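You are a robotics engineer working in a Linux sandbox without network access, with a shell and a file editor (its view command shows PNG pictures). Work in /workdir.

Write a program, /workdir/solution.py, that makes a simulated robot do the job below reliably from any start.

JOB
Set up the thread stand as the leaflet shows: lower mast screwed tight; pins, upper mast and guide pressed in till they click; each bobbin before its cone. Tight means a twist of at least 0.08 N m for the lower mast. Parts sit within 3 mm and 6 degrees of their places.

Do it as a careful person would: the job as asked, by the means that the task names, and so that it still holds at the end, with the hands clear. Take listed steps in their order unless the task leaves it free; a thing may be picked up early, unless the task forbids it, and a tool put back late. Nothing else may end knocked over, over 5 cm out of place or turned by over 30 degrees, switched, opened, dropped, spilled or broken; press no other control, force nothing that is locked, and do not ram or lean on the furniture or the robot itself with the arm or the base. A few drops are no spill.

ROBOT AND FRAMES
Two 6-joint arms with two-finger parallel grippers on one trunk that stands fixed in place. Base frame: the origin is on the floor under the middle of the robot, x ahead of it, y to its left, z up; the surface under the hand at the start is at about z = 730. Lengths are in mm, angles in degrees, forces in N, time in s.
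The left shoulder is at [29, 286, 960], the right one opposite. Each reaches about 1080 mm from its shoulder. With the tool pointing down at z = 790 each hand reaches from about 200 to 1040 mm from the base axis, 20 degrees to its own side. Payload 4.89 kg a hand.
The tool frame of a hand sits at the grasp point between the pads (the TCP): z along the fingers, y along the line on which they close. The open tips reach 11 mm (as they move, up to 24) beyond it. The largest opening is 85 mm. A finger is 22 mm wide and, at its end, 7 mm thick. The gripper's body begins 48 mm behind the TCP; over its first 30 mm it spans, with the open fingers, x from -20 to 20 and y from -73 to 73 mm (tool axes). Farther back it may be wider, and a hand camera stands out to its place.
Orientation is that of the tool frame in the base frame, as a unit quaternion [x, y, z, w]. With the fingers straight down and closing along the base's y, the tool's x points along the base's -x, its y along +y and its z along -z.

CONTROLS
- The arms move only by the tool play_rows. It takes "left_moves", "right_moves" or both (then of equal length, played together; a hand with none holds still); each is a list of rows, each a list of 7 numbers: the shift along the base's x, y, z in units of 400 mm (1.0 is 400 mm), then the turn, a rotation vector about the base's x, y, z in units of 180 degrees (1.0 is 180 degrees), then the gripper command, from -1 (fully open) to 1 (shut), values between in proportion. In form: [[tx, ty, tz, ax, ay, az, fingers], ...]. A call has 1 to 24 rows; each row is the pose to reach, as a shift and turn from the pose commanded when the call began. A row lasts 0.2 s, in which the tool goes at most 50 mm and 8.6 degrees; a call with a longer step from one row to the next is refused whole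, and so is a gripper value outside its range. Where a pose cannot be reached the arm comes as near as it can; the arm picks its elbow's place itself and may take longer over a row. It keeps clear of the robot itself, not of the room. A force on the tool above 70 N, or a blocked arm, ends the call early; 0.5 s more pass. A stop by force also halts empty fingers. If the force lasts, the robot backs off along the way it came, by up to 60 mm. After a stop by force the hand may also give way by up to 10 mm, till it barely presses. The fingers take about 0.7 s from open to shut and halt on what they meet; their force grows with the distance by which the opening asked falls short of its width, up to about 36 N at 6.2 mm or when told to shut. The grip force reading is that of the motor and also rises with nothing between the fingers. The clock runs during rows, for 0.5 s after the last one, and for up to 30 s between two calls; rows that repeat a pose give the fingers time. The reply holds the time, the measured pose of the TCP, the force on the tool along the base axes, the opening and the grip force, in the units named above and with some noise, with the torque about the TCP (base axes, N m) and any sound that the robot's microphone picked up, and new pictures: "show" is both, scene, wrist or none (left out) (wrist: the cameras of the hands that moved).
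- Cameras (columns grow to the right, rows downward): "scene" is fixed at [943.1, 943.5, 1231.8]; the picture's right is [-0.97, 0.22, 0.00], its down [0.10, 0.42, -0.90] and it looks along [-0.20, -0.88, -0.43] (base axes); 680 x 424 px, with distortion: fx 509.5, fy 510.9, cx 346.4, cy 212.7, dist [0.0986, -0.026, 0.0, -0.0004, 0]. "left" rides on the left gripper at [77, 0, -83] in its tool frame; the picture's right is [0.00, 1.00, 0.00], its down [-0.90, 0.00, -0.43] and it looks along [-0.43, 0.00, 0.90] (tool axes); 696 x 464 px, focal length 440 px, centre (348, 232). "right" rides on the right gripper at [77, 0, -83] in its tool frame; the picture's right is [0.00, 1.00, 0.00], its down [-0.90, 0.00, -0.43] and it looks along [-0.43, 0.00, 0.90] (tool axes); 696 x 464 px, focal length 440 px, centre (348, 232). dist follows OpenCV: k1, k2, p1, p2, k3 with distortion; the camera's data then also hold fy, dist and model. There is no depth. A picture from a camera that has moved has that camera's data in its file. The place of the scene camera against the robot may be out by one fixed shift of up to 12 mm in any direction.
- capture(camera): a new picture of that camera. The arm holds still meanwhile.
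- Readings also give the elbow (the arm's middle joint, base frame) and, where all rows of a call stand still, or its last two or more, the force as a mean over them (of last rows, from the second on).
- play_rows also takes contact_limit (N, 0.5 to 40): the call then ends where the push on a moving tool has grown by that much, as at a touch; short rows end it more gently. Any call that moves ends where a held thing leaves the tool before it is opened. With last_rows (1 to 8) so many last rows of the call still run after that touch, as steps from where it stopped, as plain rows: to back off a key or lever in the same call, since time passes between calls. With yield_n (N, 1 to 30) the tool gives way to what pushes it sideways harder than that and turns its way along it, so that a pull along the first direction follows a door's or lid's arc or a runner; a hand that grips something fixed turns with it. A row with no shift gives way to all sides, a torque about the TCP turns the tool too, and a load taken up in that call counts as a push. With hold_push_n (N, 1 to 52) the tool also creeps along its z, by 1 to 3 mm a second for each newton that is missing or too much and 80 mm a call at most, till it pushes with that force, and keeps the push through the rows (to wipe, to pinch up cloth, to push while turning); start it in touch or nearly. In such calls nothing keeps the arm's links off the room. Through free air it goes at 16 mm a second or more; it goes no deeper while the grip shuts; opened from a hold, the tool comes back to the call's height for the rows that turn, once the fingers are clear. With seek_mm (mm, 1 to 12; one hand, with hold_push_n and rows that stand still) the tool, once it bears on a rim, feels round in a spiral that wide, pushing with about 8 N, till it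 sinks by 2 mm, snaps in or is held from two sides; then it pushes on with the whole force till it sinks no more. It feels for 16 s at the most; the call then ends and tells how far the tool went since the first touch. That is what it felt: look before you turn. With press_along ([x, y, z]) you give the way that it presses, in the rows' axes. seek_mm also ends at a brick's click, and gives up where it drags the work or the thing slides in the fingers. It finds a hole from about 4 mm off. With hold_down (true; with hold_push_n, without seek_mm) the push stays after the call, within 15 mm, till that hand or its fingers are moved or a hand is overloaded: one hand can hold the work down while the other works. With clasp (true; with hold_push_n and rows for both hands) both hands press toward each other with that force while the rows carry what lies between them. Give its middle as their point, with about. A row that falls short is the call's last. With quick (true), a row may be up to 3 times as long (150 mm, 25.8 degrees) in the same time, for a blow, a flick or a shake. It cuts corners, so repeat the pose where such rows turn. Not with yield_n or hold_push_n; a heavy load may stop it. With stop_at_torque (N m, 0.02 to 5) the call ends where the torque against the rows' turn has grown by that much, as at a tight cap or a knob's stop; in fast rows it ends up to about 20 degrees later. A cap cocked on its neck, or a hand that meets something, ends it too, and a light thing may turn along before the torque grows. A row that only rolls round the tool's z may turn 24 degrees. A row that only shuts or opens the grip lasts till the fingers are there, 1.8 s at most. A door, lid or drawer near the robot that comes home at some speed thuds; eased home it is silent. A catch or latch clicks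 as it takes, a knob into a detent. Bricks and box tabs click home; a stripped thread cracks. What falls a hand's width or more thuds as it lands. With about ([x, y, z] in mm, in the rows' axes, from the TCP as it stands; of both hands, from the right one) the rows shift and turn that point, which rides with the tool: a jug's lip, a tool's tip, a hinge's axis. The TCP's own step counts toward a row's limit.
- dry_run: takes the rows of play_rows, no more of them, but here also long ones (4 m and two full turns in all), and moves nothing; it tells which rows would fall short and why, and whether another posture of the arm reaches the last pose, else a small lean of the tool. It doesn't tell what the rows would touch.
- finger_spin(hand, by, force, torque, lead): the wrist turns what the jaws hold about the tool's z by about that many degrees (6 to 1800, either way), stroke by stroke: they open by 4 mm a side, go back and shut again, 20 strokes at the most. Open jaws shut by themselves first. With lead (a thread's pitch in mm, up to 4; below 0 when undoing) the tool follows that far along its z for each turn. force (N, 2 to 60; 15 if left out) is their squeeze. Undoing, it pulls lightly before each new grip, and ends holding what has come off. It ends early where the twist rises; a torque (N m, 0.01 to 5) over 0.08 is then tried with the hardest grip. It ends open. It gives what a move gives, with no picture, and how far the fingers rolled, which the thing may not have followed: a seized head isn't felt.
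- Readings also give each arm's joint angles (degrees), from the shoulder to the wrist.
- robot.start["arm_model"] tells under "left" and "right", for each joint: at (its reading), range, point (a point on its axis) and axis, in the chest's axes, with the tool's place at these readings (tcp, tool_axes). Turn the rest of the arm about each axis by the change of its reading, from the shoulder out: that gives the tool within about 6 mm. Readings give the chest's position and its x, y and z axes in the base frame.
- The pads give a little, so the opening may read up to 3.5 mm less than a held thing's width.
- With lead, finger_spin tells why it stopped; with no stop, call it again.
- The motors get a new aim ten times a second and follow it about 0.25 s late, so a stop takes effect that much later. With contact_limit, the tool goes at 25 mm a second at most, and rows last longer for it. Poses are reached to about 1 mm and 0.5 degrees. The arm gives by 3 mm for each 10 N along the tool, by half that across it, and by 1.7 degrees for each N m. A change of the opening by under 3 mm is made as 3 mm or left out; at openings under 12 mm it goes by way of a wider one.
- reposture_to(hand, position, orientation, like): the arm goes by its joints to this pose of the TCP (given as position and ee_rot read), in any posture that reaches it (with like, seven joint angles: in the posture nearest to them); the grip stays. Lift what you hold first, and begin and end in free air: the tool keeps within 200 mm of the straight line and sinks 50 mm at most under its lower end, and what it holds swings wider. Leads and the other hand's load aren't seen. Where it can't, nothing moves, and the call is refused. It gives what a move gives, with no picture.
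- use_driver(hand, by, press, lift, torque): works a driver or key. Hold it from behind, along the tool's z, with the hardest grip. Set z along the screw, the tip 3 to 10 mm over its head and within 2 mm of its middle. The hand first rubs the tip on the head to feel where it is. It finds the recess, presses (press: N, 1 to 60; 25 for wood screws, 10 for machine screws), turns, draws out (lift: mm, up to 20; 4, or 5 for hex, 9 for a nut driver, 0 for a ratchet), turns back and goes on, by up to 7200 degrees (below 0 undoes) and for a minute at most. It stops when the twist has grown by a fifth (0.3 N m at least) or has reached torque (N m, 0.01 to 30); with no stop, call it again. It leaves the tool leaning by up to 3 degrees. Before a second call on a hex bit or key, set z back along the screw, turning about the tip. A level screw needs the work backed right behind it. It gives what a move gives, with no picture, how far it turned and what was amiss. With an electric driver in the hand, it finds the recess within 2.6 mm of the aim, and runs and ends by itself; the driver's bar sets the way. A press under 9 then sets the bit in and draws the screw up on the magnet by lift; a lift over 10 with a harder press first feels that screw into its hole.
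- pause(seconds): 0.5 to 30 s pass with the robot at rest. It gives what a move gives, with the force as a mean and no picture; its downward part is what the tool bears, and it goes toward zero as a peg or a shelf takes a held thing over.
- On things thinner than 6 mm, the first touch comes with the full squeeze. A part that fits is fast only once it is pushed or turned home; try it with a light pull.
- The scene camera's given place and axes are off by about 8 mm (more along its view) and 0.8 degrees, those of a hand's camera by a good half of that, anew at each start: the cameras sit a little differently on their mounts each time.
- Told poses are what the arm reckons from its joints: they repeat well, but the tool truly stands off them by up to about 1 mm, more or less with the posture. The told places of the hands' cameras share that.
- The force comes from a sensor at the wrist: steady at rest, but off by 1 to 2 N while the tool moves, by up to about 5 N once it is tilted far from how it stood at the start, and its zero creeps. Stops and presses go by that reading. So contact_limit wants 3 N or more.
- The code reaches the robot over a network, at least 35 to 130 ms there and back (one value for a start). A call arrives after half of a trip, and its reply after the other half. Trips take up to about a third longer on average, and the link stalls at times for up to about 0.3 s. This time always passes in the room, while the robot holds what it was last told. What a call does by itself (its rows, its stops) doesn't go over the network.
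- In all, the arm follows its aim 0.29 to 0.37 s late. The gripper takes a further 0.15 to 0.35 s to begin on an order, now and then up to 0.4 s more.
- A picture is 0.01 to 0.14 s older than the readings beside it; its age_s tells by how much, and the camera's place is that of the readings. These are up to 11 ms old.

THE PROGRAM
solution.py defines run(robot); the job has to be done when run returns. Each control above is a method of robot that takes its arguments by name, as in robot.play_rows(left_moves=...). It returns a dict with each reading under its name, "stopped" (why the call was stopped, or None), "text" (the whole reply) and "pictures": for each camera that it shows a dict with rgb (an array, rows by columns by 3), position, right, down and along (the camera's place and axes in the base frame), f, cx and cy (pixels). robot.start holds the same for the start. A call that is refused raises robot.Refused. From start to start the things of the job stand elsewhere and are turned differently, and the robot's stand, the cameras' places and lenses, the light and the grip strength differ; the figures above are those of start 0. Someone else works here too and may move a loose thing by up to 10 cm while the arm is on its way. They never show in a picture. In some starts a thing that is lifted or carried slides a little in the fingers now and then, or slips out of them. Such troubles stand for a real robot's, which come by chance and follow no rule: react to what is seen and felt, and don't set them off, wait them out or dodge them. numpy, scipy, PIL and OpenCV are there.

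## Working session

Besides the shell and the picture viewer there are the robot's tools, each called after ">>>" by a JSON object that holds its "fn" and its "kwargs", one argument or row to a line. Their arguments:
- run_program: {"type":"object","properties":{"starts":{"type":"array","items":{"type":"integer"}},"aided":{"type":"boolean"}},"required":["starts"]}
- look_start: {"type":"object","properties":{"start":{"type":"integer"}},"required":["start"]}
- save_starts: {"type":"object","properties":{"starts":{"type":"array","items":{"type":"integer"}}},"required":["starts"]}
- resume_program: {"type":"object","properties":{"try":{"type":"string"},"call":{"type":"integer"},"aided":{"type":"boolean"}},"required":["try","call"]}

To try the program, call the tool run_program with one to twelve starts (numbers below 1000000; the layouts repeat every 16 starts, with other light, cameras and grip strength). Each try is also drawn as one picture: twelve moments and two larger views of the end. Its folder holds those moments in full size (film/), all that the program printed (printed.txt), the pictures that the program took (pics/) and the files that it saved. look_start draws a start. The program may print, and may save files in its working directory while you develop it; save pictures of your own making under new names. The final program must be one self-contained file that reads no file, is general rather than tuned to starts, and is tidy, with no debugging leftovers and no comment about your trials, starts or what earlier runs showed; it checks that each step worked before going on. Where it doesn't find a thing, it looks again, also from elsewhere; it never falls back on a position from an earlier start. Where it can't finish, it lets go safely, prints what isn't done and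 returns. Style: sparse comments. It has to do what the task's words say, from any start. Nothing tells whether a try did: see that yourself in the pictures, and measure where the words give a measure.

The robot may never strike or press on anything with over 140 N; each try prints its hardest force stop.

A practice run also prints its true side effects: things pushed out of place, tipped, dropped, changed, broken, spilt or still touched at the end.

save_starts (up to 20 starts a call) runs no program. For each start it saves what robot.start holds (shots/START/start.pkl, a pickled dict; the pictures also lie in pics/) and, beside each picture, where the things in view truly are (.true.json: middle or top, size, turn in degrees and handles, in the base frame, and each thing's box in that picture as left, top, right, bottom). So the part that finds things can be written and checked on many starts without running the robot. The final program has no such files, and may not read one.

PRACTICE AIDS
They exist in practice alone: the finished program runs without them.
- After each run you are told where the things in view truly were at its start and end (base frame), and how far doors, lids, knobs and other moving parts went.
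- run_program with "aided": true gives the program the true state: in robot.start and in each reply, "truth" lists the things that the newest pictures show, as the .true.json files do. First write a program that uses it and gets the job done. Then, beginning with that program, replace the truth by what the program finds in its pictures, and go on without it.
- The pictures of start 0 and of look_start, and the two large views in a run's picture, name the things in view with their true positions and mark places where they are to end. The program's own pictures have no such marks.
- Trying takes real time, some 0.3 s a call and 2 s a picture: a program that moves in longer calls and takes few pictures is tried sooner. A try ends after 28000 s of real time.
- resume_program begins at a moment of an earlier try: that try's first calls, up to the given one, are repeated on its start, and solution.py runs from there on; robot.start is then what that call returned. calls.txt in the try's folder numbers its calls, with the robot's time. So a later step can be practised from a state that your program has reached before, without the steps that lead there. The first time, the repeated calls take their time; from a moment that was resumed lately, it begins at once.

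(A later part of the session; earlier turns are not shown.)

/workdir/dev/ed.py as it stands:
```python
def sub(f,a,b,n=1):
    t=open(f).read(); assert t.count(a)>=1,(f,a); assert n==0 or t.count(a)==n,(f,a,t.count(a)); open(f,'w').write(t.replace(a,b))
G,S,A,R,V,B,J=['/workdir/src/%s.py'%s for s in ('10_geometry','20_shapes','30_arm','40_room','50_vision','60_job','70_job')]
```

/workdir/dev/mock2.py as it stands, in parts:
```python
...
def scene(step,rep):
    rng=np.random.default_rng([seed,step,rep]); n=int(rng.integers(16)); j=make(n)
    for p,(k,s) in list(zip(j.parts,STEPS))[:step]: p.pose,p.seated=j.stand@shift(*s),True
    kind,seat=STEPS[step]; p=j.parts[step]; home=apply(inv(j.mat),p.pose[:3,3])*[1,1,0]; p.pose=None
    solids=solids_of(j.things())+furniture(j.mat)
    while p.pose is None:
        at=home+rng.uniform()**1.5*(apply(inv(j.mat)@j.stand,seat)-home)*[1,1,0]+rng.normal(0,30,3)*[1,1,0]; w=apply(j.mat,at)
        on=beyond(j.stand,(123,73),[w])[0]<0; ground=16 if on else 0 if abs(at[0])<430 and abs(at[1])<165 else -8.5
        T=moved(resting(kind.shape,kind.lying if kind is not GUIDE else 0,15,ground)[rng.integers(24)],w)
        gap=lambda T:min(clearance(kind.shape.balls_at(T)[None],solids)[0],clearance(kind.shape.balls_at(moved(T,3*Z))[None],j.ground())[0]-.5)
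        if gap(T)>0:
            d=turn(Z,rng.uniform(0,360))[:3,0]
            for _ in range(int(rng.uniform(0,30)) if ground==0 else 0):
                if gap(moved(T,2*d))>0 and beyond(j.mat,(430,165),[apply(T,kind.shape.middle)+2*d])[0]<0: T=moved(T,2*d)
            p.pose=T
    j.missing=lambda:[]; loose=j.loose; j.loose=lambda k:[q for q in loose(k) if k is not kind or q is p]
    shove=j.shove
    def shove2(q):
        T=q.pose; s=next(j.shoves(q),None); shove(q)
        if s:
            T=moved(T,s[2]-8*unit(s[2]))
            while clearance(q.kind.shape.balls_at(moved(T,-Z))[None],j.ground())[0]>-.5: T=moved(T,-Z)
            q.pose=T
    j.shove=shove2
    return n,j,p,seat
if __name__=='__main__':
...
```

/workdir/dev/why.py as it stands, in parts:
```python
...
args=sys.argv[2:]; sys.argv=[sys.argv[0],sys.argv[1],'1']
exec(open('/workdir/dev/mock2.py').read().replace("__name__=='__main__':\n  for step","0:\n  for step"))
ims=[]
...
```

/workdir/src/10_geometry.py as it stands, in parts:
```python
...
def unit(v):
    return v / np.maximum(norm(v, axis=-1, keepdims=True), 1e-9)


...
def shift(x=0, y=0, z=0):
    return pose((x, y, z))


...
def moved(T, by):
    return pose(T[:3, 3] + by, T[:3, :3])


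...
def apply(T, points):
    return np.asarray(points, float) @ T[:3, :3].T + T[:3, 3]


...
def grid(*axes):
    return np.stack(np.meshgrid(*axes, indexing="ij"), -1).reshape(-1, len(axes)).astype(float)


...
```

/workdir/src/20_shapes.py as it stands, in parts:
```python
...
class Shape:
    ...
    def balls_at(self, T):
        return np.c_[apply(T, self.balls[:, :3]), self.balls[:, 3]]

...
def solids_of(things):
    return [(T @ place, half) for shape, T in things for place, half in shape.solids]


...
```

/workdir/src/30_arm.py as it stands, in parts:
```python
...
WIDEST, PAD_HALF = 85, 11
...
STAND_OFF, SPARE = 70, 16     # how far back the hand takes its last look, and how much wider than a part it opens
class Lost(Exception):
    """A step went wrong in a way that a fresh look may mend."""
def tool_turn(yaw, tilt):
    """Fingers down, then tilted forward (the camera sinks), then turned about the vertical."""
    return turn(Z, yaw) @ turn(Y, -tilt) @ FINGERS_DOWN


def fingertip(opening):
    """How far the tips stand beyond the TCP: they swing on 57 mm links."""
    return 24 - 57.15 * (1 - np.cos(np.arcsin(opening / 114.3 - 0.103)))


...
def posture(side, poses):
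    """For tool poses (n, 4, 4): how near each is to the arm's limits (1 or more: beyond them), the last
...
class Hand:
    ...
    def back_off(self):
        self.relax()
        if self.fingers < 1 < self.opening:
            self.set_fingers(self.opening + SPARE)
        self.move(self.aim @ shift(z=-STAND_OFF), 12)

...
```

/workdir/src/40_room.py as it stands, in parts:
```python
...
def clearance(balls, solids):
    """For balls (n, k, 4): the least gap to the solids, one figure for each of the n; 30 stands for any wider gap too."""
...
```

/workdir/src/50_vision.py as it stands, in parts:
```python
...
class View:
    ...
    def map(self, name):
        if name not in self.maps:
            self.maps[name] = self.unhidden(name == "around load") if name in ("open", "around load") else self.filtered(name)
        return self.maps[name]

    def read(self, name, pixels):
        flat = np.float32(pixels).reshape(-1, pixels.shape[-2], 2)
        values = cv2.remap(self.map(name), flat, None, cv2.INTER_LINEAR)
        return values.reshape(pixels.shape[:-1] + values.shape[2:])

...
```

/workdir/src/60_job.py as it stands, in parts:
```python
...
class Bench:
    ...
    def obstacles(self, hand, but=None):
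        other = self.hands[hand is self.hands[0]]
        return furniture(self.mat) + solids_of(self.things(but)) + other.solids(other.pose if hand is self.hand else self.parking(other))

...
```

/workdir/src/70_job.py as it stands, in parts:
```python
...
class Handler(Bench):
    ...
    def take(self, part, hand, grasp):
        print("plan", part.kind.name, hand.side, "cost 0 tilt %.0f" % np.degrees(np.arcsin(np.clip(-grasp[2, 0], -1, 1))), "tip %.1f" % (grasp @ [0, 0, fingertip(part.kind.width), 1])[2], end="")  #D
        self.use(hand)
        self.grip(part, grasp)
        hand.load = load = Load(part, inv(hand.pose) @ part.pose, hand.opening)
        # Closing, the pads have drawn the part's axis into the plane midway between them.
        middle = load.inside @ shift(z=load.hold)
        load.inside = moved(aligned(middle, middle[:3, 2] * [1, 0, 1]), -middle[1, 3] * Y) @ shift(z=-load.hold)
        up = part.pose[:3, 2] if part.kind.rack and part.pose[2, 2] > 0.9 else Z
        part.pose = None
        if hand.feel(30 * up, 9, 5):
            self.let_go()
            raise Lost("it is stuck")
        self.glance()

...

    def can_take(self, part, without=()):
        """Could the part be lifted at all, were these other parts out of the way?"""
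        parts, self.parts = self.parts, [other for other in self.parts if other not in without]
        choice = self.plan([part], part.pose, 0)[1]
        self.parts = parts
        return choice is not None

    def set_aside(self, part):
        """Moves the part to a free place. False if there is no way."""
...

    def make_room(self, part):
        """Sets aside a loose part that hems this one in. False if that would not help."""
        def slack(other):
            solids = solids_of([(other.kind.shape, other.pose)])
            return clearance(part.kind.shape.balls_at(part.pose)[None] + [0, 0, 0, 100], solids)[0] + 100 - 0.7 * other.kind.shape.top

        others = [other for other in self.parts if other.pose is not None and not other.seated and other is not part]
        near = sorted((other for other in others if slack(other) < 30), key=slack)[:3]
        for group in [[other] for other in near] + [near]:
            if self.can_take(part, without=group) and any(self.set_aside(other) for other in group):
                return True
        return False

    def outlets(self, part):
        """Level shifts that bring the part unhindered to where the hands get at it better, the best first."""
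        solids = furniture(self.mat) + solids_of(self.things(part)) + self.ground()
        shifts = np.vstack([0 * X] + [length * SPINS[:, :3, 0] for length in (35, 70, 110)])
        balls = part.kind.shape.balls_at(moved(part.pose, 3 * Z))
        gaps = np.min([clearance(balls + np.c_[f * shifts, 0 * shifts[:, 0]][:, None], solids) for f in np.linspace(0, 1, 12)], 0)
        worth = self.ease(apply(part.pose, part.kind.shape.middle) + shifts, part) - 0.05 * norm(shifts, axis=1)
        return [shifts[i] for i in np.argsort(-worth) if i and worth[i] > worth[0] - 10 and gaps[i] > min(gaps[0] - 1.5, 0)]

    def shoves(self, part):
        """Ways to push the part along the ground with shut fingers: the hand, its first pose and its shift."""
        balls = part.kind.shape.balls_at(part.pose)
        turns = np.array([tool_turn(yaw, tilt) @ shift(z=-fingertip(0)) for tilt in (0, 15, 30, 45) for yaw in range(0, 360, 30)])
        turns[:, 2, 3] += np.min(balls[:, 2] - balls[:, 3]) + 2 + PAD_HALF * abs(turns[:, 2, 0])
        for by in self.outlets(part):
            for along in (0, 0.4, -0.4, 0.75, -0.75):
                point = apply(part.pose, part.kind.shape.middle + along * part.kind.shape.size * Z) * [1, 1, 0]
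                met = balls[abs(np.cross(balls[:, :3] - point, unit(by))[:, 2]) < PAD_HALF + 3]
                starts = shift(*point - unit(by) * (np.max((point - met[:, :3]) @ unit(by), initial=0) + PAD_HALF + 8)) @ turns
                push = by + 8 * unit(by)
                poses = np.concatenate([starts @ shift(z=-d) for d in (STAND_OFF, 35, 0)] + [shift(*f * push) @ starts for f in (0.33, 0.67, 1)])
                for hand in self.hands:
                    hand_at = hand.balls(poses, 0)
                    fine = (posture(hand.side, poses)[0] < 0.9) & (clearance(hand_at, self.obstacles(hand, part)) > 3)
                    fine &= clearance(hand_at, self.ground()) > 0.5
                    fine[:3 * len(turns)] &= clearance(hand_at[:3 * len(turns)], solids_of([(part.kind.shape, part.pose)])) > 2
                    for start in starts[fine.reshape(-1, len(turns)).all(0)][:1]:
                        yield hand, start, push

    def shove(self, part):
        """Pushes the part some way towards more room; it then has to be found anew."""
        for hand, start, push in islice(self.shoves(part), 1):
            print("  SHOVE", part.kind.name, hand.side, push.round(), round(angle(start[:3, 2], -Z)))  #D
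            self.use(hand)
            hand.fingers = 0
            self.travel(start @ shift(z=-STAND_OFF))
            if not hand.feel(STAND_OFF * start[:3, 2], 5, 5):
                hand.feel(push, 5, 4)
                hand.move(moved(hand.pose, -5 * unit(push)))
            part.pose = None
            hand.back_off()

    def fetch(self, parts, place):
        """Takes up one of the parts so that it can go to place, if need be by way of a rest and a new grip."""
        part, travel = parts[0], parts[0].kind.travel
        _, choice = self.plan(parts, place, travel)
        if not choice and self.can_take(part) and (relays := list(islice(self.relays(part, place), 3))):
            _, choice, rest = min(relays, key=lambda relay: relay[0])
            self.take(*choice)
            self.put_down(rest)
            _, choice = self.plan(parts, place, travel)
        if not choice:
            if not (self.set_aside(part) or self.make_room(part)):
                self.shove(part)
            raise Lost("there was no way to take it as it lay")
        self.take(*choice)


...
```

View /workdir/pics/a.png

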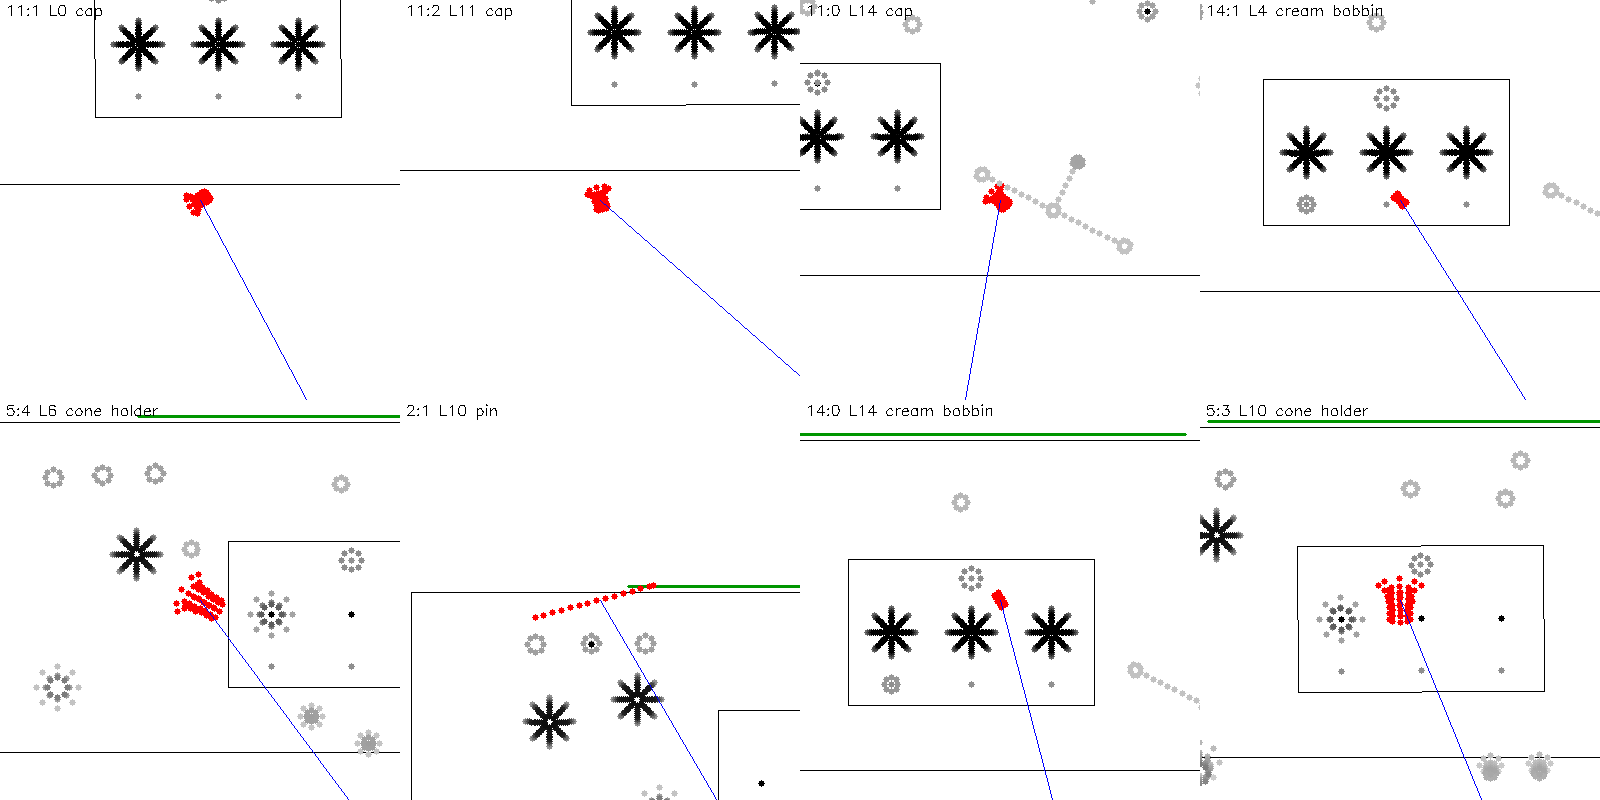

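```bash
cd /workdir && cat > /tmp/e.py <<'E'
exec(open('/workdir/dev/ed.py').read())
t=open(J).read(); a=t.index('    def shoves('); b=t.index('    def shove(')
open(J,'w').write(t[:a]+'''    def shoves(self, part):
        """Ways to push the part along the ground with shut fingers: the hand, its first pose and its shift."""
        shape, ground = part.kind.shape, self.ground()
        balls, own = shape.balls_at(part.pose), solids_of([(shape, part.pose)])
        levels = [z for z in np.min(balls[:, 2] - balls[:, 3]) + np.array([2, 10.5, 18]) if z < balls[:, 2].max()]
        turns = np.array([shift(z=z + PAD_HALF * np.sin(np.radians(tilt))) @ tool_turn(yaw, tilt) @ shift(z=-fingertip(0))
                          for tilt, z, yaw in grid((0, 15, 30, 45), levels, range(0, 360, 30))])
        for by, along in product(self.outlets(part), (0, 0.4, -0.4, 0.75, -0.75) if shape.size > 35 else (0,)):
            way, point = unit(by), apply(part.pose, shape.middle + along * shape.size * Z) * [1, 1, 0]
            met = balls[abs(np.cross(balls[:, :3] - point, way)[:, 2]) < PAD_HALF + 3]
            for hand, lead in product(self.hands, (12.5, 19)):
                starts = shift(*point - way * (np.max((point - met[:, :3]) @ way, initial=0) + lead)) @ turns
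                starts = starts[clearance(hand.balls(starts, 0), own) > 1.5]
                solids, push = self.obstacles(hand, part), by + 8 * way
                for before, after in [(shift(*f * push), np.eye(4)) for f in (0, 1, 0.67, 0.33)] + [(np.eye(4), shift(z=-d)) for d in (35, STAND_OFF)]:
                    if len(starts):
                        at = hand.balls(poses := before @ starts @ after, 0)
                        starts = starts[(posture(hand.side, poses)[0] < 0.9) & (clearance(at, solids) > 2.5) & (clearance(at, ground) > 0.5)]
                if len(starts):
                    yield hand, starts[0], push

'''+t[b:])
sub(J,'''        """Pushes the part some way towards more room; it then has to be found anew."""''','''        """Pushes the part some way towards more room, after which it has to be found anew. False if there is no way."""''')
sub(J,'''            part.pose = None
            hand.back_off()

''','''            part.pose = None
            hand.back_off()
        return part.pose is None

''')
t=open(J).read(); a=t.index('    def make_room('); b=t.index('    def outlets(')
open(J,'w').write(t[:a]+'''    def neighbours(self, part):
        """The loose parts that hem this one in, the worst first."""
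        def slack(other):
            solids = solids_of([(other.kind.shape, other.pose)])
            return clearance(part.kind.shape.balls_at(part.pose)[None] + [0, 0, 0, 100], solids)[0] + 100 - 0.7 * other.kind.shape.top

        others = [other for other in self.parts if other.pose is not None and not other.seated and other is not part]
        return sorted((other for other in others if slack(other) < 30), key=slack)

    def free(self, part):
        """Betters the lie of a part that can't be taken to its place: moves it, or what is in the way, or pushes it."""
        near = self.neighbours(part)
        for other in [part] + [other for other in near if self.can_take(part, without=other)]:
            if self.set_aside(other):
                return True
        return self.shove(part) or any(map(self.set_aside, near))

'''+t[b:])
sub(J,'''    def can_take(self, part, without=()):
        """Could the part be lifted at all, were these other parts out of the way?"""
        parts, self.parts = self.parts, [other for other in self.parts if other not in without]''','''    def can_take(self, part, without=None):
        """Could the part be lifted at all, were that other part out of the way?"""
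        parts, self.parts = self.parts, [other for other in self.parts if other is not without]''')
sub(J,'''            if not (self.set_aside(part) or self.make_room(part)):
                self.shove(part)
            raise Lost("there was no way to take it as it lay")''','''            raise Lost("it first had to be freed" if self.free(part) else "there is no way to take it")''')
sub('dev/mock2.py',"shove(q)\n","r=shove(q)\n")
sub('dev/mock2.py',"            q.pose=T\n","            q.pose=T\n        return r\n")
sub('dev/mock2.py',"[None],j.ground())[0]>-.5: T=moved(T,-Z)","[None],j.ground())[0]>.3: T=moved(T,-.2*Z)")
sub('dev/mock2.py',"balls_at(moved(T,-Z))","balls_at(T)")
sub('dev/mock2.py',"if gap(T)>0:\n","if gap(T)>0 and at[1]>-190:\n")
E
python3 /tmp/e.py; export OMP_NUM_THREADS=1; timeout 570 python3 dev/mock2.py 1 8 2 14 > /tmp/o1 2>&1 & timeout 570 python3 dev/mock2.py 1 8 5 11; wait; cat /tmp/o1
```

```text
ok   5 0 L13 cone holder [-165.  -89.   19.] 180 cpu7 l75 l-30  []
ok   5 1 L2 cone holder [-198.  -80.   19.] 165 cpu10 l75 l20  []
ok   5 2 L15 cone holder [-232.  252.   10.] 75 cpu18 l-75 l20 SHOVE cone holder left [-42.  11.   0.] 30 SHOVE cone holder left [-30.  30.   0.] 30 ['it first had to be freed']
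FAIL 5 3 L10 cone holder [-21.  -7.  35.] -90 cpu6   ['there is no way to take it']
ok   5 4 L6 cone holder [-151.  -12.   19.] -30 cpu10 l-90 l20 SHOVE cone holder left [-102.   59.    0.] 0 ['it first had to be freed']
ok   5 5 L4 cone holder [-121.  -48.   35.] 30 cpu16 l-60 l-75  []
ok   5 6 L14 cone holder [-287.  -89.   19.] -45 cpu7 l-75 l20  []
ok   5 7 L8 cone holder [-274.   24.   19.] -150 cpu4 l90 l30  []
FAIL 11 0 L14 cap [181. -90.  11.] -45 cpu8 l0 r-75 ASIDE guide ['it first had to be freed', 'no free way for the right hand']
FAIL 11 1 L0 cap [ -19. -181.    2.] 30 cpu10  SHOVE cap left [-30. -30.   0.] 0 SHOVE cap left [-30. -30.   0.] 0 SHOVE cap left [-30. -30.   0.] 0 SHOVE cap left [30. 30.  0.] 0 SHOVE cap left [-30. -30.   0.] 0 ['it first had to be freed']
ok   11 2 L11 cap [-107. -139.   11.] -60 cpu2 l-90 SHOVE cap left [ 59. 102.   0.] 0 ['it first had to be freed']
ok   11 3 L1 cap [-143. -157.   11.] -60 cpu1 l-90  []
ok   11 4 L1 cap [-142.  -51.   11.] -135 cpu2 l75 SHOVE cap left [39. 68.  0.] 0 ['it first had to be freed']
ok   11 5 L15 cap [111. 127.  11.] -90 cpu1 l75  []
ok   11 6 L6 cap [330. 195.   2.] 75 cpu4 l90 l0  []
ok   11 7 L13 cap [ 46. -92.  27.] 120 cpu6 l90 l0 SHOVE cap left [-114.  -31.    0.] 0 ['it first had to be freed']
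ok   2 0 L10 pin [-160.   50.    4.] 60 cpu7 l90 l60  []
FAIL 2 1 L10 pin [-242.  157.    4.] 15 cpu44 l40 l40 l40 SHOVE pin left [30. 30.  0.] 30 ASIDE pin SHOVE pin left [-37. -22.   0.] 30 ASIDE pin ASIDE pin ['it first had to be freed']
ok   2 2 L12 pin [-68.  33.  20.] 15 cpu2 l-75  []
ok   2 3 L15 pin [  8. -34.  20.] 135 cpu8 l90 l75  []
ok   2 4 L7 pin [ -5. -19.  20.] 15 cpu1 l60  []
ok   2 5 L3 pin [-91.  37.  20.] -16 cpu10 l90 l60  []
ok   2 6 L3 pin [-115.    6.   20.] -121 cpu1 l75  []
ok   2 7 L15 pin [-139.   93.    4.] 90 cpu1 l75  []
FAIL 14 0 L14 cream bobbin [28.  6. 26.] -150 cpu8   ['there is no way to take it']
FAIL 14 1 L4 cream bobbin [ 12. -74.  26.] 45 cpu8   ['there is no way to take it']
FAIL 14 2 L3 cream bobbin [19. 11. 26.] 104 cpu9   ['there is no way to take it']
FAIL 14 3 L8 cream bobbin [27.  2. 26.] 60 cpu9   ['there is no way to take it']
ok   14 4 L15 cream bobbin [54. 21. 26.] 150 cpu9 l-90 l10  []
ok   14 5 L7 cream bobbin [142.  92.  10.] -30 cpu7 l50 l10  []
ok   14 6 L15 cream bobbin [ 86. 127.  10.] -90 cpu6 l75 l10  []
ok   14 7 L8 cream bobbin [ 13. -68.  26.] -75 cpu4 l30 SHOVE cream bobbin left [-83. -83.   0.] 30 ['it first had to be freed']
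```

```bash
cd /workdir && wc -l src/*.py dev/*.py && cat dev/build.sh dev/ed.py
```

```text
    77 src/10_geometry.py
   228 src/20_shapes.py
   195 src/30_arm.py
   122 src/40_room.py
   268 src/50_vision.py
   315 src/60_job.py
   539 src/70_job.py
    41 dev/cal0.py
     9 dev/calls.py
    39 dev/cands.py
    35 dev/cases.py
    19 dev/det.py
    40 dev/det1.py
    30 dev/det2.py
    38 dev/drop.py
    14 dev/e1.py
    22 dev/e2.py
    28 dev/e3.py
     3 dev/ed.py
    75 dev/meas.py
    28 dev/mk_drop2.py
    10 dev/mkcases.py
    22 dev/mklay.py
    47 dev/mock.py
    47 dev/mock2.py
    11 dev/mont.py
    58 dev/off.py
    19 dev/opts.py
    61 dev/rec.py
    30 dev/restore.py
     8 dev/resume.py
    31 dev/sets.py
    36 dev/slip.py
    16 dev/sum.py
    12 dev/t_back.py
    22 dev/t_drop.py
    12 dev/t_settle.py
    20 dev/why.py
    12 dev/x_photo.py
    15 dev/x_reach.py
    16 dev/x_width.py
    89 dev/xlib.py
  2759 total
#!/bin/bash
# with tails: keeps the lines marked #D; without: the final program
cd /workdir
if [ $# -gt 0 ]; then cat src/*.py "$@" > solution.py; else cat src/*.py | grep -v '#D$' > solution.py; fi
python3 -c "import ast;ast.parse(open('solution.py').read())"
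def sub(f,a,b,n=1):
    t=open(f).read(); assert t.count(a)>=1,(f,a); assert n==0 or t.count(a)==n,(f,a,t.count(a)); open(f,'w').write(t.replace(a,b))
G,S,A,R,V,B,J=['/workdir/src/%s.py'%s for s in ('10_geometry','20_shapes','30_arm','40_room','50_vision','60_job','70_job')]
```

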